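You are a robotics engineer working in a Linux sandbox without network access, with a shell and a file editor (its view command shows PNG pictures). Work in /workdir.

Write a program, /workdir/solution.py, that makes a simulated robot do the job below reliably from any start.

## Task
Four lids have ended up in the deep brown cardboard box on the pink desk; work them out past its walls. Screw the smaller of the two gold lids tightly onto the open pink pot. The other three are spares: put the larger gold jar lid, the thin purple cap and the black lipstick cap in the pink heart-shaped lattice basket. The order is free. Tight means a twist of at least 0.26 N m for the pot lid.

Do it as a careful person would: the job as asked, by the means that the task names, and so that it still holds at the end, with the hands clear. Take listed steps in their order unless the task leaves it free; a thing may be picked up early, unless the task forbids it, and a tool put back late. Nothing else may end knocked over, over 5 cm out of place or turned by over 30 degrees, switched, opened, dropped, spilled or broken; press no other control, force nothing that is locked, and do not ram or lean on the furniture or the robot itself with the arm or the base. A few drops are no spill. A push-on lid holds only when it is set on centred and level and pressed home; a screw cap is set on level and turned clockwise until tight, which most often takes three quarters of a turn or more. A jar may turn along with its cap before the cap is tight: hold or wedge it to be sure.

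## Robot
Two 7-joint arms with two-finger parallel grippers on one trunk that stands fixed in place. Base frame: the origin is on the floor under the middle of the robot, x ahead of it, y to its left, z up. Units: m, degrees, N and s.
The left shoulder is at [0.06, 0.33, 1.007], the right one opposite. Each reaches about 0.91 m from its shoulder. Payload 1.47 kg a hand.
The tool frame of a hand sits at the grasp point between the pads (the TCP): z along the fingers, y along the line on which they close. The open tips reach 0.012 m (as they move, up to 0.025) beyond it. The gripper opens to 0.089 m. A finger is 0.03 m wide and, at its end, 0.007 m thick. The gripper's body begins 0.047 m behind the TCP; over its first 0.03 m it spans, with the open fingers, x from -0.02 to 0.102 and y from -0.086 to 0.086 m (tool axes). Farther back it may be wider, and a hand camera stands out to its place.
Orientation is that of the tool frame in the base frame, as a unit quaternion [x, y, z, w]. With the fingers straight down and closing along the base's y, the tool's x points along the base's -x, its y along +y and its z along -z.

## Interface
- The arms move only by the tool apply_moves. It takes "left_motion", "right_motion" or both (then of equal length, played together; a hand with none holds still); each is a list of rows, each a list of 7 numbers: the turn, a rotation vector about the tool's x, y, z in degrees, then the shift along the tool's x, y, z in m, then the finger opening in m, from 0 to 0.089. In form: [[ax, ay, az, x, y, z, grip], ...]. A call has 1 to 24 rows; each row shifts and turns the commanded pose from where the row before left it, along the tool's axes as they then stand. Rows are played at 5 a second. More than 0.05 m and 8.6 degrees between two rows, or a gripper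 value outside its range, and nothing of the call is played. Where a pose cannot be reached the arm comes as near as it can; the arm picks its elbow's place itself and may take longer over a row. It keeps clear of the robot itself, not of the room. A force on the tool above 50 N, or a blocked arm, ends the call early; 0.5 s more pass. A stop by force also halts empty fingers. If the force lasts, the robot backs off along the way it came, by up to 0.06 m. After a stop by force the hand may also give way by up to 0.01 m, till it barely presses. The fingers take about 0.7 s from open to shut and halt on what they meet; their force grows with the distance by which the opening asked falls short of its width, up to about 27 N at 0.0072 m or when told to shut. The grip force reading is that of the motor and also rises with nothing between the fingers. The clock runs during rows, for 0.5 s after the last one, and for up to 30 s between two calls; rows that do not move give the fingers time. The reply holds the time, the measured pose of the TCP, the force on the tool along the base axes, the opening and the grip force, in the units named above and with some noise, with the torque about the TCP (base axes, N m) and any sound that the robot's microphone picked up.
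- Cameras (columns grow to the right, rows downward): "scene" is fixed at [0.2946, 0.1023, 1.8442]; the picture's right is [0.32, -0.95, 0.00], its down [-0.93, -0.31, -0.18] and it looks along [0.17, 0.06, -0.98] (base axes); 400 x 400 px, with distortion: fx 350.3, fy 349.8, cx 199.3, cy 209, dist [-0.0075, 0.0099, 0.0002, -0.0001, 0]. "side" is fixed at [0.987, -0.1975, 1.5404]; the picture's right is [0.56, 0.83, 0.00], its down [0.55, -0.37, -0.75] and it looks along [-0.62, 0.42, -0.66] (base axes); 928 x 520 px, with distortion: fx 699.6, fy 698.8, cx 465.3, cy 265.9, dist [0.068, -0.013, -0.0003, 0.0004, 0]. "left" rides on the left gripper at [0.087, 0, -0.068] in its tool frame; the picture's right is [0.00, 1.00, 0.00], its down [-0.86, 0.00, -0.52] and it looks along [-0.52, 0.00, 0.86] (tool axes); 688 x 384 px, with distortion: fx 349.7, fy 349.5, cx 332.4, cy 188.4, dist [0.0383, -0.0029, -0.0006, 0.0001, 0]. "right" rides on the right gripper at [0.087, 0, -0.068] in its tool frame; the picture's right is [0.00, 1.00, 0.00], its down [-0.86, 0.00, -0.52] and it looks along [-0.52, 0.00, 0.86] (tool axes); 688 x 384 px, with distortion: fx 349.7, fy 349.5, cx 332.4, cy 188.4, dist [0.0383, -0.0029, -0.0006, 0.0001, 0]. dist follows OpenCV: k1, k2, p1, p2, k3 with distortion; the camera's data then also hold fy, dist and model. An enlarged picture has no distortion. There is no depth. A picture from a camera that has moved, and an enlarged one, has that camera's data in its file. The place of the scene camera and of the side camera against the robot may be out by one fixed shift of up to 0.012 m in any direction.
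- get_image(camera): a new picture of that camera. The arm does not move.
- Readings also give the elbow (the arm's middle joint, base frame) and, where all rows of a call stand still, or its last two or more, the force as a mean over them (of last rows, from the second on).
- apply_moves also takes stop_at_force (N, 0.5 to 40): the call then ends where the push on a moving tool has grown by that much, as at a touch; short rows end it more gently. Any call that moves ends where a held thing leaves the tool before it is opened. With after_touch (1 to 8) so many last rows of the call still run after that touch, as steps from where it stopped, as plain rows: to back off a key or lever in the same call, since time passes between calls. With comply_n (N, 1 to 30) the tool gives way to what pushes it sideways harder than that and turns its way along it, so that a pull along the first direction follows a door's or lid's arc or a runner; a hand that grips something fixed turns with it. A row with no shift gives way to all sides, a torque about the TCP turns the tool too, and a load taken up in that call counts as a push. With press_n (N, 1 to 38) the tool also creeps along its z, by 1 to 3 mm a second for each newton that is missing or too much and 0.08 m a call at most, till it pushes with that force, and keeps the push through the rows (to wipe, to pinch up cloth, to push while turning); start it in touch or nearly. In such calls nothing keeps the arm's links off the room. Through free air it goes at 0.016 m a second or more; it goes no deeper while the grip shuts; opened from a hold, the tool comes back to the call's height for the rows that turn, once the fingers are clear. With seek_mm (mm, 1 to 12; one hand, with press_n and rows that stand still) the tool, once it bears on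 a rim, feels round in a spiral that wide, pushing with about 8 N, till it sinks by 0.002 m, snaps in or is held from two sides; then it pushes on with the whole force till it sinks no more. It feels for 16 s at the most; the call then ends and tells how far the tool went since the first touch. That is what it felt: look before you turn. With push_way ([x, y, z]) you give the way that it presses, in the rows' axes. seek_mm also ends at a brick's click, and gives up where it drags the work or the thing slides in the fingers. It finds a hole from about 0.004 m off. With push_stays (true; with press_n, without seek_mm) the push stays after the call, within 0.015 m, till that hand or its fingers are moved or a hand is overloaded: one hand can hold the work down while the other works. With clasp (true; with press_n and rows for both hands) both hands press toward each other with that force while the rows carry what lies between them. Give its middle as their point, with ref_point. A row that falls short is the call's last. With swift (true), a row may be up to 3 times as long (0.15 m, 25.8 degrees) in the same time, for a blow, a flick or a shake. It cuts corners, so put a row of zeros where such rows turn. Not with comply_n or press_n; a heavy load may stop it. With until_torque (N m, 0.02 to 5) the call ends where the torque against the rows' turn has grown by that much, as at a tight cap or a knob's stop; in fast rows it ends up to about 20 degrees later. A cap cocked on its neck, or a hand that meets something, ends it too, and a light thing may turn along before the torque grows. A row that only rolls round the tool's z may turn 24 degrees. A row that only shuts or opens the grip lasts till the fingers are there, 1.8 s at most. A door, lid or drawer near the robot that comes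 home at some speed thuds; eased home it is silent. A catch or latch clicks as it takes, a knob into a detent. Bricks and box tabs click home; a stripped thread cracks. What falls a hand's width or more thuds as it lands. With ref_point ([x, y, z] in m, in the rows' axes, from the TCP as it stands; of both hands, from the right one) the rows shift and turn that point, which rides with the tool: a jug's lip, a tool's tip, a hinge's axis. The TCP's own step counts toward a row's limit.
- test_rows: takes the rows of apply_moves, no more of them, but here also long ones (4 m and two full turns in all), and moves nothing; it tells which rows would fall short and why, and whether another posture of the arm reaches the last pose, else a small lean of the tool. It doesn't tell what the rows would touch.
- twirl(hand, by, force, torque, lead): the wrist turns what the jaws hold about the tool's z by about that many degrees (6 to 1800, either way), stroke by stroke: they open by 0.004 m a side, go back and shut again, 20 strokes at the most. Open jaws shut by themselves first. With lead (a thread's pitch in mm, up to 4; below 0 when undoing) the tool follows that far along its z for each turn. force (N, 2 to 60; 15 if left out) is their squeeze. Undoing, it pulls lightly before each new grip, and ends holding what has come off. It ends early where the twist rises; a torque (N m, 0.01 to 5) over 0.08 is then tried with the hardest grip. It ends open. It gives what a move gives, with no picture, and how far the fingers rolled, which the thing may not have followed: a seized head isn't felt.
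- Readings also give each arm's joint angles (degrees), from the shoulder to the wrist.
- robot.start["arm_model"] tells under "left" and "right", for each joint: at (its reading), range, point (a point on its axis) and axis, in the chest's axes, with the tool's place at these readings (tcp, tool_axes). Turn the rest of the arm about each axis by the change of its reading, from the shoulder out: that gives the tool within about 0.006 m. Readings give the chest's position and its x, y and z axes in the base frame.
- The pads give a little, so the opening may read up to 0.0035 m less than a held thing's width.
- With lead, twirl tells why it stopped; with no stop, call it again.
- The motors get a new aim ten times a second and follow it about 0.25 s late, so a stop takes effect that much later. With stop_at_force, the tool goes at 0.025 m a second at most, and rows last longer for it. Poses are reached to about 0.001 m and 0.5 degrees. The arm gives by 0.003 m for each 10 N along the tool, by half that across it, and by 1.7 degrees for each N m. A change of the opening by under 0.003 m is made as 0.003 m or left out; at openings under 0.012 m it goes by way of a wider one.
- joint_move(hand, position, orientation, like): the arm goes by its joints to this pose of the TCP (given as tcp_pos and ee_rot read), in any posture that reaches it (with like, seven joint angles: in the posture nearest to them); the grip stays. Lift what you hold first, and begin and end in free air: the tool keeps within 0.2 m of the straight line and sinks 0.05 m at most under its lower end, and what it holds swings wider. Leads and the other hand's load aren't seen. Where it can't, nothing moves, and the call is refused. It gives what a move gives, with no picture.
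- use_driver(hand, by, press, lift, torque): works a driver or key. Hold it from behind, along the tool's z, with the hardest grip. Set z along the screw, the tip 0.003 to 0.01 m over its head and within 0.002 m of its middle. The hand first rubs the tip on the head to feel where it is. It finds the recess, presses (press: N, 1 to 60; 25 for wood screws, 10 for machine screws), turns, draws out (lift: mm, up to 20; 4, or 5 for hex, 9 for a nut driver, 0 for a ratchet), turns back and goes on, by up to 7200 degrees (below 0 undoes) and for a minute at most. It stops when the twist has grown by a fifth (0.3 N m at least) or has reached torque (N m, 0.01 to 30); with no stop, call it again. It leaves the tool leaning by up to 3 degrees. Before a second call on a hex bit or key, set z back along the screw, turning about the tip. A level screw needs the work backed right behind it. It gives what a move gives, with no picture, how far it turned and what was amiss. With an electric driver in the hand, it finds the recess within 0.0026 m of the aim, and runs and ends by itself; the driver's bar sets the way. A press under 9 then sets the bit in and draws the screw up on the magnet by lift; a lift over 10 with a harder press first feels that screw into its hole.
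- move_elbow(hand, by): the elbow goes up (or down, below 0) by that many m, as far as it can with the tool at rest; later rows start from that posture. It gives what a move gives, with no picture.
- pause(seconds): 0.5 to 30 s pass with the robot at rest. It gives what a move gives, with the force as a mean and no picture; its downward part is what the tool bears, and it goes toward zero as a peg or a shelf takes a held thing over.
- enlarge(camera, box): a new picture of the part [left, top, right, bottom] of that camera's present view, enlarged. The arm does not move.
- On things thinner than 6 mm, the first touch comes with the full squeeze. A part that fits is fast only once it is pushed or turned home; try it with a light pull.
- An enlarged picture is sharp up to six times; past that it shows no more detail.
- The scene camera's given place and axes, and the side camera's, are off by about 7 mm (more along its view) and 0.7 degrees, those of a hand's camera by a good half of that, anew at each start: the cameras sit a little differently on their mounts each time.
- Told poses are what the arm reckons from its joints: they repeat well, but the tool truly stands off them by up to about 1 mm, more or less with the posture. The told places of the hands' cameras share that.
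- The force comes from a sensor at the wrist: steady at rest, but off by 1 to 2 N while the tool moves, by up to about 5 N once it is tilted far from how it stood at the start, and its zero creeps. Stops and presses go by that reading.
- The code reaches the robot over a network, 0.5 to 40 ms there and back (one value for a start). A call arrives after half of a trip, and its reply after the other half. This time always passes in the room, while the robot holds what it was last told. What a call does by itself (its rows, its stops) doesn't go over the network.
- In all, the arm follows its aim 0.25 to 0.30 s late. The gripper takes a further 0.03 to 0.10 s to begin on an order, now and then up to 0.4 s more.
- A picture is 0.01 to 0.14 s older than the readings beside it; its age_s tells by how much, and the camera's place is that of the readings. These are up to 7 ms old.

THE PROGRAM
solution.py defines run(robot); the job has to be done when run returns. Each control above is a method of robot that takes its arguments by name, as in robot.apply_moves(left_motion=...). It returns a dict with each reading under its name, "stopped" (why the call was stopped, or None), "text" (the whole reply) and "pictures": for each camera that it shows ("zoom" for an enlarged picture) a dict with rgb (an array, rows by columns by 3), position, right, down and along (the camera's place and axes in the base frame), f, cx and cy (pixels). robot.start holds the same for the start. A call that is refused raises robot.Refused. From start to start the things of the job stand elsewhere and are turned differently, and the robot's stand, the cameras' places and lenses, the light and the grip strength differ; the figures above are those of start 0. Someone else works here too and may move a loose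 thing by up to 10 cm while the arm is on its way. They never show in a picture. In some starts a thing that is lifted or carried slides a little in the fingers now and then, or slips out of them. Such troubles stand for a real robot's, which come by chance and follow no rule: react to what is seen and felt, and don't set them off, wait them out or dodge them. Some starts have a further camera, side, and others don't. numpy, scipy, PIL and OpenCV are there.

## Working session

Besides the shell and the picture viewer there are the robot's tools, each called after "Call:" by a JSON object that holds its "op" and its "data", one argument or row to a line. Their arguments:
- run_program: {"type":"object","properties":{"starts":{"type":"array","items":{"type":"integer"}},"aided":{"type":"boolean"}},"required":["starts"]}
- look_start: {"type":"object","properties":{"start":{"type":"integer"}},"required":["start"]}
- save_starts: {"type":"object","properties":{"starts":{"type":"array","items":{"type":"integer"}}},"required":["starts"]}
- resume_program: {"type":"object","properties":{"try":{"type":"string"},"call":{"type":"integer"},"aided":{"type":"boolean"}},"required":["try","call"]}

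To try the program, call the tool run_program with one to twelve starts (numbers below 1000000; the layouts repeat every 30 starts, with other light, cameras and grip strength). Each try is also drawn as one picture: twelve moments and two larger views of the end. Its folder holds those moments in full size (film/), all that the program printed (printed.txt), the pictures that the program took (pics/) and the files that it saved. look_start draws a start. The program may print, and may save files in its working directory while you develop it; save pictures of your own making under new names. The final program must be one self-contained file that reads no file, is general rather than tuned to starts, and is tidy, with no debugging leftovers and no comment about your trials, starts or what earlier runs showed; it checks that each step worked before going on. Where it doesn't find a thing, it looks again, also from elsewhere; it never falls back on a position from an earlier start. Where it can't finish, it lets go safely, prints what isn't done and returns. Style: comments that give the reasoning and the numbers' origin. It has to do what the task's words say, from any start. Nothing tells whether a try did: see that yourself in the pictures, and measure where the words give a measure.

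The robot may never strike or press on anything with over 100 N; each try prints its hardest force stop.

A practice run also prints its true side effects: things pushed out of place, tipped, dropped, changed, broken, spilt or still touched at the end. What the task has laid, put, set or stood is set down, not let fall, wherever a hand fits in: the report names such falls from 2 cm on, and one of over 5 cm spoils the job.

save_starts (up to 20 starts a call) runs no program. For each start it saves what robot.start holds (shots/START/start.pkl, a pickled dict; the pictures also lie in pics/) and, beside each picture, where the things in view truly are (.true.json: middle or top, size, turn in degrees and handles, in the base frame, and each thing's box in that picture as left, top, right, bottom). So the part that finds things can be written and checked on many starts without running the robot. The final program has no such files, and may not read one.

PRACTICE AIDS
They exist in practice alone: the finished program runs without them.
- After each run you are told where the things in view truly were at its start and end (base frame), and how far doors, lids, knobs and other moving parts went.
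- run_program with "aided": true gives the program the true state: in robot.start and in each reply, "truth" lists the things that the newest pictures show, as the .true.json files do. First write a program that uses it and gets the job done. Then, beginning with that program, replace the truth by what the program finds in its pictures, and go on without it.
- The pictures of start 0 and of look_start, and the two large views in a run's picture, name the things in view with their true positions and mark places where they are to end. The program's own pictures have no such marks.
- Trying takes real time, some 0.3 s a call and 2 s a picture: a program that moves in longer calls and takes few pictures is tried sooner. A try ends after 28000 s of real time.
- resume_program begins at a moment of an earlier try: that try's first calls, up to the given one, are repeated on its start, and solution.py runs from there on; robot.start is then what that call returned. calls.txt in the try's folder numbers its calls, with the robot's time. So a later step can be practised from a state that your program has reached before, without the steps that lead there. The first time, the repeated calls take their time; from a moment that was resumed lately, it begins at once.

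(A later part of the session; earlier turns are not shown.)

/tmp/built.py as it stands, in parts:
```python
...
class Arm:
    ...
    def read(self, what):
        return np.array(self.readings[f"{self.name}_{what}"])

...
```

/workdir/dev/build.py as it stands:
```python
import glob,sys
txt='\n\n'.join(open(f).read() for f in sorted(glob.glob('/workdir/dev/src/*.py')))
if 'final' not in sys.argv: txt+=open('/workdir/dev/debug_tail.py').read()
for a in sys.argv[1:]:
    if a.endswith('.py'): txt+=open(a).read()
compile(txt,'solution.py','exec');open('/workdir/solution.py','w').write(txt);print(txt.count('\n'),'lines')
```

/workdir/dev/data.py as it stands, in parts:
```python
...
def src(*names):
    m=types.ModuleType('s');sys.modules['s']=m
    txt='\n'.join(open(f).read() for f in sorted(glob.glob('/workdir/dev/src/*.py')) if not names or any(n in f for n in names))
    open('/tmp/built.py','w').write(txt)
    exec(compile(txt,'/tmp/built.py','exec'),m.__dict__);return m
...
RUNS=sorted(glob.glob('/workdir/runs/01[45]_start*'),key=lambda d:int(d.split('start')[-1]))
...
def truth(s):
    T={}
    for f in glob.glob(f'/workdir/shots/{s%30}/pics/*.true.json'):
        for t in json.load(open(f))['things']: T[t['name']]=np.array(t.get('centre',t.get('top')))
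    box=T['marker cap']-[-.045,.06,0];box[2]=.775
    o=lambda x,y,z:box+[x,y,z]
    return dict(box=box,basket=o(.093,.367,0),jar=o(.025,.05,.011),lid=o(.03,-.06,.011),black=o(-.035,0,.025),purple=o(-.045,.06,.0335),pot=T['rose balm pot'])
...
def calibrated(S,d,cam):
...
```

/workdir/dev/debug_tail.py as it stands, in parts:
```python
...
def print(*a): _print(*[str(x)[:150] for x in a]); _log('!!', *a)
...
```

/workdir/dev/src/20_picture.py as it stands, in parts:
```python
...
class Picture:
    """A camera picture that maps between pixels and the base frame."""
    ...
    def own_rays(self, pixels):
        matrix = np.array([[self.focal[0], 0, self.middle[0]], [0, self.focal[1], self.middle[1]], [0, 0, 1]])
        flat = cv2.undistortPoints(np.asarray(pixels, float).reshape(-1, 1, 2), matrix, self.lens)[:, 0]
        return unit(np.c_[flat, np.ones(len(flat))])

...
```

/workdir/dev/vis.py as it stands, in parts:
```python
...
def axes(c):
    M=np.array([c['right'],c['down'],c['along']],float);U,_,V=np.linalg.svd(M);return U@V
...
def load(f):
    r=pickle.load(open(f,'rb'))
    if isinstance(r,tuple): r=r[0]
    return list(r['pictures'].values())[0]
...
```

```bash
cd /workdir; cut -c1-230 runs/016_start0/log.txt | grep -v image
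```

```text
   see box [  0.573   0.021   0.812 179.      0.   ] score 0.52 
  #2 t6.1 apply r n24  p[0.34, -0.3295, 1.1571] a[180.   0.   0.] F[0.1, 0.1, 0.0] T[-0.01, 0.02, 0.01] w0.0888 g0.0 J7 5.0 e[-0.06 -0.36  1.28]  
  #3 t6.8 apply r n1  p[0.3402, -0.3294, 1.1572] a[180.   0.   0.] F[0.0, 0.1, 0.1] T[-0.02, 0.01, 0.01] w0.0888 g0.1 J7 4.9 e[-0.06 -0.36  1.28]  
  #5 t12.2 apply l n24  p[0.5393, 0.0409, 0.989] a[149.  31.   0.] F[-0.2, -0.5, -0.1] T[0.08, -0.02, 0.03] w0.0888 g0.1 J7 -0.5 e[0.1  0.31 1.3 ]  
  #6 t12.9 apply l n1  p[0.5391, 0.0409, 0.9893] a[149.  31.   0.] F[-0.3, -0.5, -0.3] T[0.07, -0.05, 0.03] w0.0888 g0.0 J7 0.6 e[0.1  0.31 1.3 ]  
  #9 t16.1 apply l n13  p[0.5779, 0.2204, 1.0308] a[88. 46. -0.] F[-0.8, -0.1, -0.6] T[0.01, -0.06, 0.03] w0.0888 g0.0 J7 -116.2 e[0.18 0.31 1.28]  
  #12 t18.2 apply l n8  p[0.569, 0.0562, 1.0428] a[88.  6. -0.] F[-0.2, -0.1, -0.2] T[0.02, -0.02, 0.0] w0.0888 g0.1 J7 -73.3 e[0.17 0.24 1.27]  
  #15 t21.6 apply l n14  p[0.5377, 0.1355, 1.0493] a[158.  31.  -0.] F[-0.1, -0.4, 0.0] T[0.07, 0.0, 0.02] w0.0888 g0.0 J7 8.1 e[0.06 0.37 1.3 ]  
  #18 t25.0 apply l n14  p[0.6163, 0.1691, 1.0431] a[228.   6.  -0.] F[0.2, -0.1, 0.0] T[0.01, 0.02, 0.0] w0.0888 g0.0 J7 61.8 e[0.19 0.26 1.27]  
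  #21 t27.0 apply l n7  p[0.5063, 0.0476, 1.0316] a[228.  46.   0.] F[0.3, -0.4, 0.4] T[-0.03, 0.08, 0.07] w0.0888 g0.0 J7 110.2 e[0.12 0.24 1.28]  
  #24 t29.9 apply l n12  p[0.4348, 0.2309, 1.0085] a[165.  31.   0.] F[0.0, -0.8, 0.0] T[0.11, 0.01, 0.05] w0.0888 g0.0 J7 39.1 e[-0.    0.54  1.21]  
   mount (array([-0.001 ,  0.0011, -0.0031,  0.0012,  0.    , -0.005 ]), 662)
  #27 t35.6 apply l n8  p[0.3391, 0.3297, 1.1567] a[180.   1.  -0.] F[0.0, 0.1, 0.0] T[-0.01, 0.0, 0.0] w0.0888 g0.1 J7 31.9 e[-0.    0.51  1.24]  
  #29 t38.8 apply r n13  p[0.5404, -0.001, 0.988] a[214.  31.  -0.] F[0.2, -0.2, -0.1] T[0.03, 0.01, 0.02] w0.0888 g0.0 J7 0.6 e[ 0.12 -0.29  1.3 ]  
  #32 t42.3 apply r n15  p[0.5011, -0.011, 1.0305] a[136.  46.  -0.] F[0.0, -0.1, -0.8] T[-0.05, -0.05, 0.02] w0.0888 g0.0 J7 113.5 e[ 0.15 -0.24  1.28]  
  #35 t44.5 apply r n8  p[0.6198, -0.1235, 1.0435] a[136.   6.  -0.] F[-0.1, 0.1, -0.2] T[-0.02, -0.02, 0.01] w0.0888 g0.0 J7 69.9 e[ 0.21 -0.28  1.26]  
  #38 t47.9 apply r n14  p[0.5383, -0.0967, 1.0489] a[206.  31.   0.] F[0.3, -0.2, -0.2] T[0.03, 0.03, 0.02] w0.0888 g0.0 J7 -1.9 e[ 0.05 -0.32  1.3 ]  
  #41 t51.2 apply r n14  p[0.5656, -0.0138, 1.0427] a[276.   6.  -0.] F[0.2, 0.0, 0.0] T[0.01, 0.04, 0.01] w0.0888 g0.1 J7 -64.3 e[ 0.21 -0.26  1.26]  
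  #44 t53.4 apply r n8  p[0.584, -0.1776, 1.0303] a[276.  46.  -0.] F[0.1, -0.1, 0.3] T[-0.02, 0.01, 0.01] w0.0888 g0.0 J7 -110.1 e[ 0.18 -0.34  1.28]  
  #47 t56.8 apply r n14  p[0.4365, -0.1923, 1.0085] a[200.  31.  -0.] F[0.2, -0.2, -0.2] T[0.04, 0.01, 0.03] w0.0888 g0.0 J7 -27.7 e[-0.09 -0.26  1.26]  
   mount (array([-0.0011, -0.0031, -0.0036, -0.0026,  0.0097, -0.0033]), 223)
   see basket [ 0.4892 -0.1423  0.7739 87.75    0.    ] score 0.15 ERR [-173.8 -529.2   -5.1] tilt None yaw -90.0
   see basket [  0.4076   0.0176   0.7739 177.25     0.    ] score 0.14 ERR [-255.4 -369.4   -5.1] tilt None yaw -90.0
   see basket [  0.6602   0.2982   0.7739 175.25     0.    ] score 0.13 ERR [ -2.8 -88.8  -5.1] tilt None yaw -90.0
   see basket [ 0.6626  0.3329  0.7739 -3.75    0.    ] score 0.15 ERR [ -0.4 -54.1  -5.1] tilt None yaw -90.0
   see basket [  0.3782   0.0418   0.7739 179.125    0.    ] score 0.10 ERR [-284.8 -345.2   -5.1] tilt None yaw -90.0
   see basket [ 0.6174  0.2956  0.7739 92.625   0.    ] score 0.10 ERR [-45.6 -91.4  -5.1] tilt None yaw -90.0
   see basket [ 0.4601  0.1814  0.7739 90.625   0.    ] score 0.18 ERR [-202.9 -205.6   -5.1] tilt None yaw -90.0
   see basket [ 0.4975  0.1784  0.7739 37.5     0.    ] score 0.06 ERR [-165.5 -208.6   -5.1] tilt None yaw -90.0
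   see basket [ 0.4355 -0.227   0.7739 92.25    0.    ] score 0.16 ERR [-227.5 -614.    -5.1] tilt None yaw -90.0
   see basket [ 0.557  -0.1412  0.7739 89.25    0.    ] score 0.25 ERR [-106.  -528.2   -5.1] tilt None yaw -90.0
   see basket [ 0.4981 -0.1493  0.7739 88.875   0.    ] score 0.15 ERR [-164.9 -536.2   -5.1] tilt None yaw -90.0
   see basket [ 0.4188 -0.1172  0.7739 57.375   0.    ] score 0.10 ERR [-244.3 -504.2   -5.1] tilt None yaw -90.0
   see basket [ 0.591  -0.1425  0.7739 89.875   0.    ] score 0.20 ERR [ -72.  -529.5   -5.1] tilt None yaw -90.0
   see basket [ 0.5049 -0.1409  0.7739 87.875   0.    ] score 0.25 ERR [-158.1 -527.9   -5.1] tilt None yaw -90.0
   see pot [0.7928 0.1888 0.7959 0.     0.    ] score 0.33 ERR [395.8 274.8  -1.1] tilt 0 yaw 96.0
   see pot [ 0.3957 -0.0808  0.7959  0.      0.    ] score 0.41 ERR [-1.3  5.2 -1.1] tilt 0 yaw 96.0
   see pot [0.8602 0.2149 0.7959 0.     0.    ] score 0.43 ERR [463.2 300.9  -1.1] tilt 0 yaw 96.0
   see pot [ 0.3965 -0.086   0.7959  0.      0.    ] score 0.70 ERR [-0.5  0.  -1.1] tilt 0 yaw 96.0
   see pot lid [ 0.6009 -0.0398  0.7849  0.      0.    ] score 0.75 ERR [ 0.9  0.2 -1.1] tilt 0 yaw -90.0
   see jar lid [0.5961 0.0704 0.7849 0.     0.    ] score 0.75 ERR [ 1.1  0.4 -1.1] tilt 0 yaw -90.0
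   see lipstick cap [0.5355 0.0203 0.7989 0.     0.    ] score 0.86 ERR [ 0.5  0.3 -1.1] tilt 0 yaw -90.0
   see purple cap [0.5258 0.0811 0.8074 0.     0.    ] score 0.94 ERR [ 0.8  1.1 -0.6] tilt 0 yaw -90.0
   level 0.7739 [0.5695 0.0205 0.8189]
> stow  jar lid
> locate  left basket
  #50 t73.5 apply r n9  p[0.3398, -0.3295, 1.1576] a[180.  -0.   0.] F[0.1, 0.0, -0.1] T[-0.01, 0.02, 0.0] w0.0888 g0.2 J7 -13.8 e[-0.05 -0.25  1.27]  
  #52 t76.3 apply l n11  p[0.4389, 0.0453, 1.0749] a[143.  31.   0.] F[-0.5, -0.3, -0.4] T[0.05, -0.07, 0.03] w0.0888 g0.1 J7 24.3 e[0.08 0.45 1.28]  
   see basket [  0.383   -0.204    0.7739 150.625    0.    ] score 0.12 ERR [-280.  -591.    -5.1] tilt None yaw -90.0
  #55 t79.0 apply l n7  p[0.6344, 0.0378, 1.0765] a[153.  31.  -0.] F[-0.1, -0.4, -0.2] T[0.05, -0.02, 0.02] w0.0888 g0.0 J7 -16.3 e[0.13 0.22 1.28]  
   see basket [ 0.5183 -0.2305  0.7739 88.375   0.    ] score 0.19 ERR [-144.7 -617.5   -5.1] tilt None yaw -90.0
  #58 t82.4 apply l n10  p[0.4303, 0.2755, 1.0765] a[172.  31.  -0.] F[0.1, -0.3, -0.2] T[0.04, 0.0, 0.02] w0.0888 g0.0 J7 35.3 e[-0.04  0.53  1.2 ]  
   see basket [  0.658    0.3881   0.7739 180.125    0.    ] score 0.20 ERR [-5.   1.1 -5.1] tilt None yaw -90.0
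  #61 t85.3 apply l n8  p[0.6304, 0.2749, 1.0754] a[174.  31.   0.] F[-0.1, -0.4, -0.3] T[0.05, -0.04, 0.04] w0.0888 g0.0 J7 22.0 e[0.11 0.42 1.28]  
   see basket [  0.664    0.3875   0.7739 180.       0.    ] score 0.40 ERR [  1.    0.5 -62.1] tilt 0 yaw -90.0
  #64 t87.8 apply l n6  p[0.6237, 0.3835, 0.9951] a[186.  31.   0.] F[0.2, -0.5, 0.0] T[0.06, 0.03, 0.06] w0.0888 g0.1 J7 26.6 e[0.1  0.43 1.28]  
   see basket [ 0.6639  0.3876  0.7739 -0.375   0.    ] score 0.56 ERR [  0.9   0.6 -62.1] tilt 0 yaw -90.0
> locate  left jar lid
  #67 t91.5 apply l n11  p[0.5619, 0.0875, 0.9952] a[154.  31.  -0.] F[-0.2, -0.4, -0.3] T[0.05, -0.03, 0.02] w0.0888 g0.0 J7 21.1 e[0.13 0.37 1.29]  
   see jar lid [0.5954 0.0704 0.7849 0.     0.    ] score 0.71 ERR [ 0.4  0.4 -1.1] tilt 0 yaw -90.0
   see box [ 0.5706  0.0209  0.8189 -0.125   0.    ] score 0.77 ERR [ 0.6  0.9 -1.1] tilt 0 yaw -90.0
   see pot lid [ 0.6006 -0.039   0.7849  0.      0.    ] score 0.81 ERR [ 0.6  1.  -1.1] tilt 0 yaw -90.0
   see lipstick cap [0.5351 0.0203 0.7989 0.     0.    ] score 0.71 ERR [ 0.1  0.3 -1.1] tilt 0 yaw -90.0
   see purple cap [0.5254 0.0808 0.8074 0.     0.    ] score 0.93 ERR [ 0.4  0.8 -0.6] tilt 0 yaw -90.0
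> pick  left jar lid 
    plan_grasp [0.5984 0.0721 0.8016] [210.  30.   0.] room 0.0031
> slide  left jar lid 
    plan_shift [ 0.0108 -0.0145  0.    ]
    plan_press [0.5927 0.0727 0.8161] [360.   0.   0.] room 0.0120
> hover  left  jar lid
  #70 t100.6 apply l n24  p[0.5919, 0.0732, 1.0038] a[7. 1. 0.] F[-0.6, 0.0, 0.0] T[0.01, -0.11, -0.02] w0.0888 g0.2 J7 -120.1 e[0.3  0.37 1.18]  
  #71 t102.2 apply l n5  p[0.5925, 0.073, 0.9133] a[ 0. -0. -0.] F[-0.2, 0.1, -0.2] T[-0.02, -0.03, 0.0] w0.0888 g0.0 J7 -122.0 e[0.31 0.39 1.15]  
   see jar lid [0.5959 0.0706 0.7849 0.     0.    ] score 0.80 ERR [ 0.9  0.6 -1.1] tilt 0 yaw -90.0
  #73 t104.0 apply l n3  p[0.5927, 0.0728, 0.9134] a[ 0. -0. -0.] F[0.0, -0.1, -0.1] T[0.02, 0.0, 0.0] w0.0 g21.9 J7 -122.0 e[0.31 0.39 1.15]  
  #74 t108.4 apply l n5 {'stop_at_force': 3.0} p[0.5938, 0.0726, 0.8286] a[0. 0. 0.] F[-0.3, -0.2, 0.0] T[0.03, -0.04, -0.01] w0.0 g21.7 J7 -119.8 e[0.33 0.4  1.12]  
  #75 t110.7 apply l n12 {'stop_at_force': 3.0} p[0.5929, 0.0727, 0.8171] a[0. 0. 0.] F[-0.1, 0.1, 0.5] T[0.0, -0.02, 0.01] w0.0 g20.9 J7 -119.4 e[0.33 0.4  1.12] STOP stopped in row 9 (left hand): the force on the tool changed by
   level +0.0010 -> 0.7748
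  #76 t111.8 apply l n3 {'press_n': 6, 'push_way': array([-0., -0.,  1.])} p[0.593, 0.0726, 0.8169] a[0. 0. 0.] F[-2.2, 2.2, 6.8] T[0.06, 0.05, -0.01] w0.0 g20.9 J7 -119.4 e[0.33 0.4  1.12]  
  #77 t114.0 apply l n8 {'press_n': 6, 'push_way': array([-0., -0.,  1.])} p[0.6076, 0.0532, 0.817] a[0. 0. 0.] F[-1.7, 2.2, 6.9] T[0.08, 0.01, -0.01] w0.0 g21.0 J7 -120.4 e[0.34 0.38 1.11]  
  #78 t115.7 apply l n6  p[0.6073, 0.053, 0.9126] a[0. 0. 0.] F[-0.2, -0.2, -0.3] T[0.03, -0.03, 0.0] w0.0 g21.1 J7 -123.1 e[0.32 0.37 1.14]  
  #79 t117.5 apply l n3  p[0.6074, 0.0531, 0.9125] a[0. 0. 0.] F[-0.3, -0.1, -0.3] T[0.03, -0.06, -0.01] w0.0888 g0.1 J7 -123.1 e[0.32 0.37 1.14]  
> locate  left jar lid
  #81 t123.0 apply l n24  p[0.5761, 0.0719, 1.0044] a[134.  27.   0.] F[-0.3, -0.4, -0.5] T[0.06, -0.07, 0.02] w0.0888 g0.0 J7 1.6 e[0.19 0.42 1.26]  
  #82 t124.6 apply l n5  p[0.5719, 0.0743, 0.9968] a[153.  31.   0.] F[-0.2, -0.5, -0.5] T[0.06, -0.03, 0.03] w0.0888 g0.1 J7 23.1 e[0.15 0.38 1.29]  
   see jar lid [0.6071 0.055  0.7858 0.     0.    ] score 0.72 ERR [ 1.1  1.  -0.2] tilt 0 yaw -90.0
   see box [ 0.5714  0.021   0.8198 -0.0625  0.    ] score 0.74 ERR [ 1.4  1.  -0.2] tilt 0 yaw -90.0
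   see pot lid [ 0.6008 -0.0388  0.7858  0.      0.    ] score 0.76 ERR [ 0.8  1.2 -0.2] tilt 0 yaw -90.0
   see lipstick cap [0.5357 0.0208 0.7998 0.     0.    ] score 0.72 ERR [ 0.7  0.8 -0.2] tilt 0 yaw -90.0
   see purple cap [0.526  0.0809 0.8083 0.     0.    ] score 0.94 ERR [1.  0.9 0.3] tilt 0 yaw -90.0
    plan_grasp [0.6102 0.0563 0.8027] [202.  31.   0.] room 0.0096
> hover  left  jar lid
  #85 t128.8 apply l n12  p[0.6102, 0.0567, 0.9152] a[202.  31.   0.] F[0.1, -0.2, 0.1] T[0.02, 0.03, 0.03] w0.0888 g0.1 J7 95.6 e[0.25 0.34 1.23]  
   see jar lid [0.6075 0.0549 0.7858 0.     0.    ] score 0.75 ERR [ 1.5  0.9 -0.2] tilt 0 yaw -90.0
  #87 t130.0 apply l n3  p[0.6104, 0.0562, 0.9151] a[202.  31.   0.] F[0.1, -0.4, 0.0] T[0.03, 0.02, 0.05] w0.0888 g0.0 J7 95.6 e[0.25 0.34 1.24]  
  #88 t135.2 apply l n6 {'stop_at_force': 3.0} p[0.6107, 0.0562, 0.8088] a[202.  31.   0.] F[0.1, -0.6, 0.0] T[0.06, 0.02, 0.06] w0.0888 g0.1 J7 106.8 e[0.3  0.34 1.18]  
  #89 t137.3 apply l n11 {'stop_at_force': 3.0} p[0.6104, 0.0561, 0.7969] a[202.  31.   0.] F[-0.3, -0.5, 0.5] T[0.06, 0.02, 0.05] w0.0888 g0.1 J7 107.9 e[0.31 0.34 1.17] STOP stopped in row 8 (left hand): the force on the tool ch
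   level -0.0004 -> 0.7744
  #90 t138.5 apply l n3  p[0.6103, 0.0562, 0.8019] a[202.  31.   0.] F[-0.1, -0.5, 0.0] T[0.05, -0.01, 0.03] w0.0888 g0.1 J7 107.5 e[0.3  0.34 1.18]  
> take  left jar lid
  #91 t139.8 apply l n3  p[0.6108, 0.0564, 0.802] a[202.  31.  -0.] F[0.0, -0.5, 0.3] T[0.02, 0.01, 0.04] w0.0817 g26.6 J7 107.2 e[0.3  0.34 1.18]  
  #92 t141.6 apply l n6  p[0.6109, 0.0565, 0.9149] a[202.  31.  -0.] F[-0.1, -0.6, -0.1] T[0.07, -0.01, 0.06] w0.0817 g26.5 J7 97.3 e[0.27 0.35 1.22]  
    plan_stowing [0.6524 0.3994 0.8331] [ 0. -1. 10.] room 0.0030
  #94 t147.5 apply l n24  p[0.6403, 0.2978, 1.0032] a[61.  9.  7.] F[-0.3, 0.6, -0.5] T[-0.04, -0.03, 0.0] w0.0817 g26.5 J7 -88.6 e[0.3  0.44 1.14]  
  #95 t150.3 apply l n11  p[0.6524, 0.3997, 1.0034] a[ 1. -1. 10.] F[-0.2, -0.1, -0.2] T[0.01, -0.03, 0.0] w0.0817 g25.9 J7 -151.8 e[0.26 0.5  1.15]  
   see basket [ 0.6639  0.3879  0.7744 -0.125   0.    ] score 0.28 ERR [  0.9   0.9 -61.6] tilt 0 yaw -90.0
   hold jar lid [-0.0116  0.      0.0124] -> [-0.0131  0.      0.0118] pivot 0.9 tilt 34.0 TRUE [-0.0135 -0.0003  0.0086] tilt 33 
    plan_stowing [0.6504 0.3995 0.8308] [1. 1. 6.] room 0.0027
  #99 t152.8 apply l n3  p[0.65, 0.3997, 1.004] a[1. 1. 6.] F[-0.2, 0.0, -0.3] T[0.01, -0.02, 0.0] w0.0817 g26.2 J7 -152.9 e[0.27 0.5  1.14]  
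  #100 t157.5 apply l n8 {'stop_at_force': 3.0} p[0.6519, 0.3999, 0.9131] a[1. 0. 6.] F[0.0, -0.1, -0.3] T[0.02, -0.01, 0.0] w0.0817 g25.9 J7 -148.6 e[0.26 0.53 1.11] STOP stopped in row 4 (left hand): the arm was blocked (forearm
!! put the jar lid in the basket: the jar lid did not go down into the basket
> make_safe 
  #101 t160.6 apply l n7 {'stop_at_force': 3.0} p[0.6521, 0.4004, 0.8605] a[1. 0. 6.] F[-0.4, 0.7, -0.4] T[-0.05, -0.05, 0.0] w0.0817 g26.4 J7 -146.8 e[0.26 0.54 1.09] STOP stopped in row 3 (left hand): the arm was blocked (forear
  #102 t162.1 apply l n3  p[0.6535, 0.4013, 0.8638] a[ 1. -0.  7.] F[-0.2, 0.2, -0.1] T[-0.03, -0.01, 0.01] w0.0888 g0.0 J7 -147.1 e[0.26 0.53 1.1 ] STOP stopped in row 1 (left hand): the arm was blocked (forearm on something outs
Traceback (most recent call last):
  File "solution.py", line 1230, in attempt
    step()
    ~~~~^^
  File "solution.py", line 1286, in g
    if after is None: _log('>', name, *[getattr(x, 'name', '') for x in a]); return f(*a, **k)
                                                                                    ~^^^^^^^^^
  File "solution.py", line 1140, in stow
    raise Setback(f"the {thing.name} did not go down into the basket")
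<run_path>.Setback: the jar lid did not go down into the basket

During handling of the above exception, another exception occurred:

Traceback (most recent call last):
  File "solution.py", line 1317, in run
    try: _run(p)
         ~~~~^^^
  File "solution.py", line 1244, in run
    job.attempt(f"put the {thing.name} in the basket", functools.partial(job.stow, thing))
    ~~~~~~~~~~~^^^^^^^^^^^^^^^^^^^^^^^^^^^^^^^^^^^^^^^^^^^^^^^^^^^^^^^^^^^^^^^^^^^^^^^^^^^
  File "solution.py", line 1234, in attempt
    self.make_safe()
    ~~~~~~~~~~~~~~^^
  File "solution.py", line 1286, in g
    if after is None: _log('>', name, *[getattr(x, 'name', '') for x in a]); return f(*a, **k)
                                                                                    ~^^^^^^^^^
  File "solution.py", line 1224, in make_safe
    arm.set_grip(release_opening(arm.hold.thing))
    ~~~~~~~~~~~~^^^^^^^^^^^^^^^^^^^^^^^^^^^^^^^^^
  File "solution.py", line 812, in set_grip
    self.play(self.still(3))
    ~~~~~~~~~^^^^^^^^^^^^^^^
  File "solution.py", line 795, in play
    raise Setback(self.readings["stopped"])
<run_path>.Setback: stopped in row 1 (left hand): the arm was blocked (forearm on something outside); the commanded pose is now the measured one

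cpu 31
```

View /workdir/runs/016_start0/film.png

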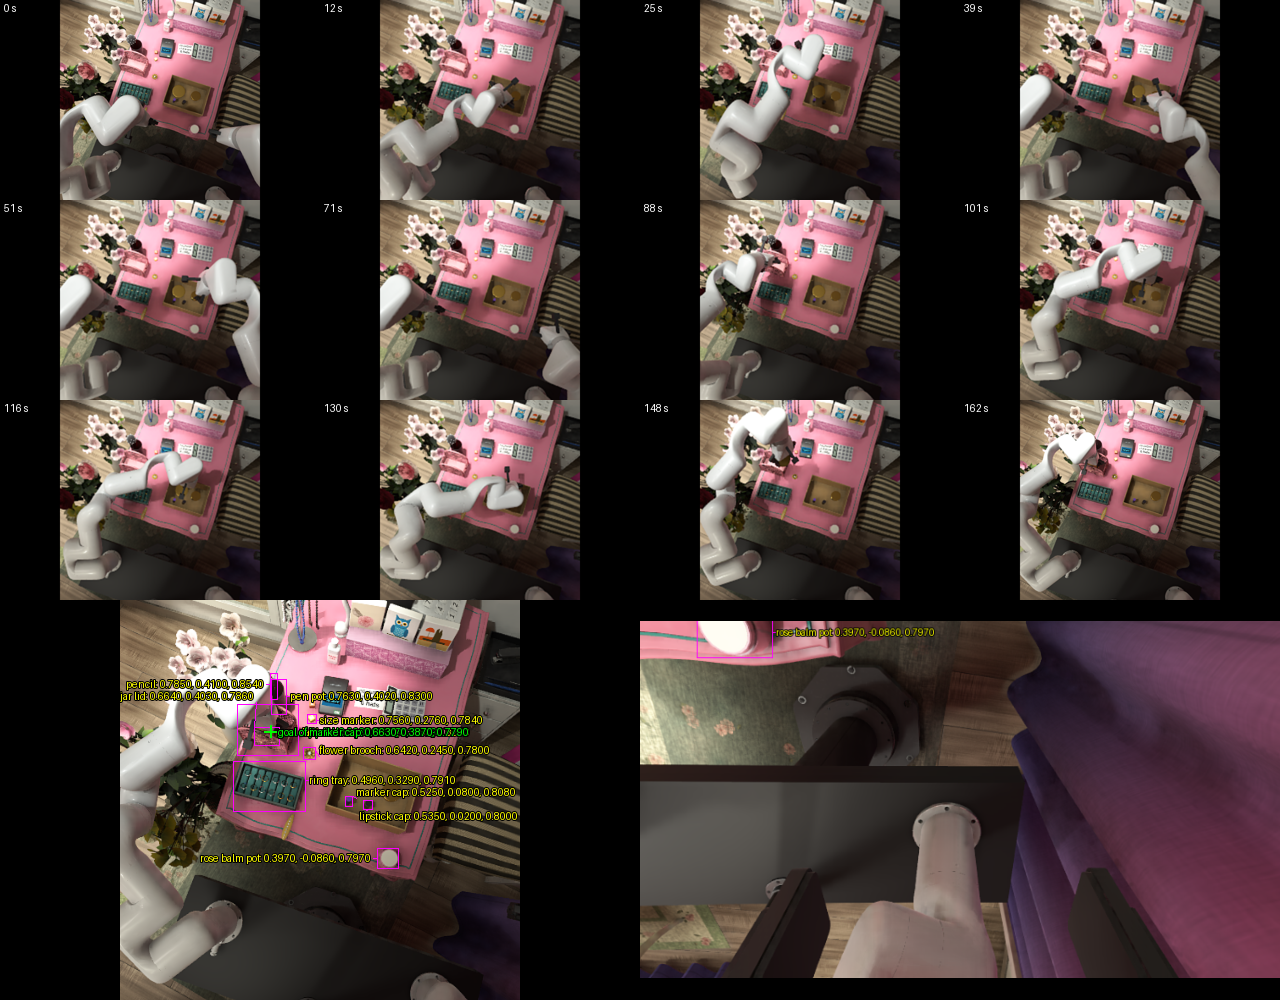

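```bash
cd /workdir
python3 - <<'E'
import json,glob,sys
sys.path.insert(0,'dev');from data import *
T={}
for s in range(30):
    b=truth(s)['box']
    for f in glob.glob(f'shots/{s}/pics/*.true.json'):
        for t in json.load(open(f))['things']:
            if 'ring' not in t['name'] and t['name'] not in T: T[t['name']]=(np.round(np.array(t.get('centre',t.get('top')))-[b[0],b[1],0],3),t.get('size'))
for k,v in T.items(): print(k,v)
for s in range(30):
    t=truth(s);print(s,t['box'][:2].round(2),(t['pot']-t['box'])[:2].round(2),end=' | ')
E
```

```text
rose balm pot (array([-0.173, -0.106,  0.797]), [0.06, 0.06, 0.044])
jar lid (array([0.025, 0.05 , 0.786]), [0.082, 0.082, 0.014])
lattice basket (array([0.093, 0.367, 0.779]), [0.136, 0.08])
lipstick cap (array([-0.035, -0.   ,  0.8  ]), [0.022, 0.022, 0.042])
marker cap (array([-0.045,  0.06 ,  0.808]), [0.016, 0.016, 0.059])
gold hair clip (array([-0.175,  0.212,  0.78 ]), [0.084, 0.02, 0.011])
open mailing box (array([0.  , 0.  , 0.82]), [0.24, 0.18, 0.09])
pot lid (array([ 0.03 , -0.06 ,  0.786]), [0.061, 0.061, 0.014])
0 [0.57 0.02] [-0.17 -0.11] | 1 [ 0.62 -0.03] [-0.18 -0.  ] | 2 [ 0.57 -0.03] [-0.16 -0.09] | 3 [0.52 0.02] [-0.15  0.01] | 4 [0.52 0.02] [-0.16  0.  ] | 5 [ 0.62 -0.08] [-0.15  0.12] | 6 [ 0.57 -0.08] [-0.16 -0.02] | 7 [0.57 0.02] [-0.16  0.13] | 8 [ 0.62 -0.08] [-0.18  0.01] | 9 [0.52 0.02] [-0.14 -0.06] | 10 [ 0.72 -0.18] [-0.17 -0.01] | 11 [0.52 0.02] [-0.17  0.02] | 12 [0.57 0.02] [-0.14 -0.06] | 13 [ 0.57 -0.03] [-0.15  0.14] | 14 [0.62 0.02] [-0.15  0.01] | 15 [ 0.57 -0.03] [-0.17  0.14] | 16 [0.57 0.02] [-0.16 -0.07] | 17 [ 0.62 -0.03] [-0.16  0.11] | 18 [ 0.62 -0.08] [-0.17  0.04] | 19 [0.62 0.02] [-0.18  0.11] | 20 [0.52 0.02] [-0.15 -0.01] | 21 [ 0.57 -0.03] [-0.18 -0.11] | 22 [ 0.57 -0.08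] [-0.16 -0.16] | 23 [0.62 0.02] [-0.16  0.13] | 24 [ 0.57 -0.03] [-0.15  0.01] | 25 [ 0.57 -0.03] [-0.14 -0.02] | 26 [ 0.62 -0.03] [-0.18 -0.06] | 27 [0.62 0.02] [-0.15 -0.06] | 28 [ 0.62 -0.08] [-0.17 -0.04] | 29 [0.52 0.02] [-0.17  0.13] | 
```

```bash
cd /workdir; ls runs/016_start0/pics | grep png | tail -5; python3 - <<'E'
import cv2,numpy as np
a=cv2.imread('runs/016_start0/pics/096_left.png');b=cv2.imread('runs/016_start0/pics/062_left.png')
cv2.imwrite('dev/m.png',np.vstack([a,b]))
E
```

```text
087_left.png
101_left.png
104_left.png
117_left.png
118_left.png[ WARN:0@0.008] global loadsave.cpp:275 findDecoder imread_('runs/016_start0/pics/096_left.png'): can't open/read file: check file path/integrity
[ WARN:0@0.008] global loadsave.cpp:275 findDecoder imread_('runs/016_start0/pics/062_left.png'): can't open/read file: check file path/integrity
Traceback (most recent call last):
  File "<stdin>", line 3, in <module>
cv2.error: OpenCV(4.12.0) :-1: error: (-5:Bad argument) in function 'imwrite'
> Overload resolution failed:
>  - img data type = object is not supported
>  - Expected Ptr<cv::UMat> for argument 'img'
```

```bash
cd /workdir; ls runs/016_start0/pics | grep png | tr '\n' ' '; tail -12 runs/016_start0/calls.txt; python3 - <<'E'
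import cv2,numpy as np,glob
f=sorted(glob.glob('runs/016_start0/pics/*_left.png'))
a=cv2.imread(f[-1]);b=cv2.imread(f[-7]);print(f[-7])
cv2.imwrite('dev/m.png',np.vstack([a,b]))
E
```

```text
000_left.png 000_right.png 000_scene.png 000_side.png 009_left.png 012_left.png 016_left.png 019_left.png 023_left.png 026_left.png 029_left.png 036_right.png 039_right.png 043_right.png 046_right.png 050_right.png 053_right.png 057_right.png 064_left.png 067_left.png 071_left.png 074_left.png 078_left.png 081_left.png 087_left.png 101_left.png 104_left.png 117_left.png 118_left.png 91 139.8 s apply_moves
92 141.6 s apply_moves
93 142.2 s test_rows
94 147.5 s apply_moves
95 150.3 s apply_moves
96 150.3 s get_image
97 151.0 s get_image
98 151.7 s test_rows
99 152.8 s apply_moves
100 157.5 s apply_moves
101 160.6 s apply_moves
102 162.1 s apply_moves
runs/016_start0/pics/078_left.png
```

View /workdir/dev/m.png

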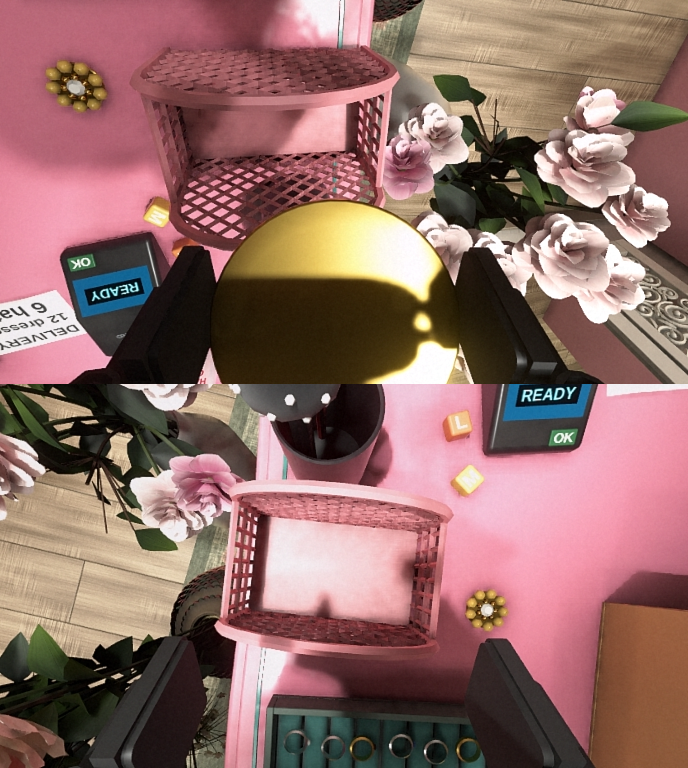

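```bash
cd /workdir; cat > dev/t_flow.py <<'E'
import sys,time,itertools;sys.path.insert(0,'/workdir/dev')
from data import *
S=src()
sift=cv2.SIFT_create(contrastThreshold=.02);pts=[]
for d in RUNS:
    s=int(d.split('start')[-1]);T=truth(s);L=calibrated(S,d,'left')
    st=pickle.load(open(f'/workdir/shots/{s}/start.pkl','rb'))
    F=[]
    for p in L:
        k,de=sift.detectAndCompute(cv2.cvtColor(p.rgb,cv2.COLOR_RGB2GRAY),1-p.hidden);F.append((p,p.own_rays([x.pt for x in k])@p.axes.T,de))
    for (a,ra,da),(b,rb,db) in itertools.combinations(F,2):
        if np.linalg.norm(a.place-b.place)<.04: continue
        for m,n in cv2.BFMatcher().knnMatch(da,db,k=2):
            if m.distance<.7*n.distance:
                u,v=ra[m.queryIdx],rb[m.trainIdx];t=np.linalg.lstsq(np.c_[u,-v],b.place-a.place,rcond=None)[0]
                x,y=a.place+t[0]*u,b.place+t[1]*v
                if t.min()>.08 and np.linalg.norm(x-y)<.001: pts.append((x+y)/2-[*T['box'][:2],0])
P=np.array(pts);P=P[(P[:,2]>.88)]
from scipy.spatial import cKDTree
P=P[np.array([len(i) for i in cKDTree(P).query_ball_point(P,.012)])>=3]
H={}
for x,y,z in P: k=(int(np.floor(x/.05)),int(np.floor(y/.05)));H[k]=max(H.get(k,0),z)
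print('     ',' '.join(f'{j*.05:5.2f}' for j in range(15,-3,-1)))
for i in range(8,-8,-1): print(f'{i*.05:5.2f}',' '.join(f'{H[i,j]:5.2f}' if (i,j) in H else '    .' for j in range(15,-3,-1)))
E
python3 dev/t_flow.py
```

```text
       0.75  0.70  0.65  0.60  0.55  0.50  0.45  0.40  0.35  0.30  0.25  0.20  0.15  0.10  0.05  0.00 -0.05 -0.10
 0.40     .     .     .     .     .     .     .     .     .     .     .     .     .     .     .     .     .     .
 0.35     .     .     .     .     .     .     .     .     .     .     .     .     .     .     .     .     .     .
 0.30     .     .     .     .     .     .     .     .     .     .     .     .     .     .     .     .     .     .
 0.25     .     .     .     .     .     .     .     .     .     .     .     .     .     .     .     .     .     .
 0.20     .     .     .     .     .     .     .     .     .     .     .     .     .     .     .     .     .     .
 0.15     .     .     .     .     .     .     .     .  0.97     .     .     .     .     .     .     .     .     .
 0.10     .     .     .     .     .     .     .     .     .     .     .     .     .     .     .     .     .     .
 0.05     .     .     .     .     .     .     .     .     .     .     .     .     .     .     .     .     .     .
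 0.00     .     .     .     .     .     .     .     .     .     .     .     .     .     .     .     .     .     .
-0.05     .     .     .     .     .     .     .     .     .     .     .     .     .     .     .     .     .     .
-0.10     .     .     .     .     .     .     .     .     .     .     .     .     .     .     .     .     .     .
-0.15     .     .     .     .     .     .     .     .     .     .     .     .     .     .     .     .     .     .
-0.20     .     .     .     .     .     .     .     .     .     .     .     .     .     .     .     .     .     .
-0.25     .     .     .     .     .     .     .     .     .     .     .     .     .     .     .     .     .     .
-0.30     .     .     .     .     .     .     .     .     .     .     .     .     .     .     .     .     .     .
-0.35     .     .     .     .     .     .     .     .     .     .     .     .     .     .     .     .     .     .
```

```bash
cd /workdir; python3 - <<'E'
s=open('dev/t_flow.py').read()
a=s.index('for d in RUNS');b=s.index('    for (a,ra,da)')
s=s[:a]+'''ALL=[]
for s in range(30):
    T=truth(s);st=pickle.load(open(f'/workdir/shots/{s}/start.pkl','rb'))
    for c in('side','left'):
        p=S.Picture(st['pictures'][c]);p.place=p.place-[*T['box'][:2],0];ALL.append((c,p))
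for c in('side','left'):
    F=[];T={'box':np.zeros(3)}
    for p in [p for k,p in ALL if k==c][:22]:
        k,de=sift.detectAndCompute(cv2.cvtColor(p.rgb,cv2.COLOR_RGB2GRAY),None);F.append((p,p.own_rays([x.pt for x in k])@p.axes.T,de))
'''+s[b:].replace('<.04','<.12').replace('<.001','<.004').replace('.012)])>=3','.025)])>=4').replace("H[k]=max(H.get(k,0),z)","H.setdefault(k,[]).append(z)").replace("{H[i,j]:5.2f}","{np.percentile(H[i,j],75):5.2f}").replace("range(15,-3,-1)","range(17,5,-1)")
exec(s)
E
```

```text
       0.85  0.80  0.75  0.70  0.65  0.60  0.55  0.50  0.45  0.40  0.35  0.30
 0.40     .     .     .     .     .     .     .     .     .     .     .     .
 0.35     .     .     .     .     .     .  0.89     .  0.95     .     .     .
 0.30     .     .     .     .     .     .     .     .  0.95     .     .     .
 0.25     .     .     .     .     .     .  0.91  0.91  0.91  0.91     .     .
 0.20     .     .     .     .     .     .  0.91  0.94  0.90  0.91     .     .
 0.15     .     .     .     .     .     .     .     .     .  0.95  0.97  1.00
 0.10     .     .     .     .     .     .     .     .     .     .     .     .
 0.05     .     .     .     .     .     .     .     .     .     .  0.90  0.95
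 0.00     .     .     .     .     .     .  1.02  1.02     .     .     .  0.92
-0.05     .     .     .  0.94  1.10     .  0.89     .  0.95     .     .     .
-0.10     .     .     .     .     .     .  0.94  0.94     .  0.96     .     .
-0.15     .     .     .     .     .     .     .  0.93     .     .     .     .
-0.20     .     .     .     .     .     .     .     .     .     .     .     .
-0.25     .     .     .     .     .     .     .     .     .     .     .     .
-0.30     .     .     .     .     .     .     .     .     .     .     .     .
-0.35     .     .     .     .     .     .     .     .     .     .     .     .
```

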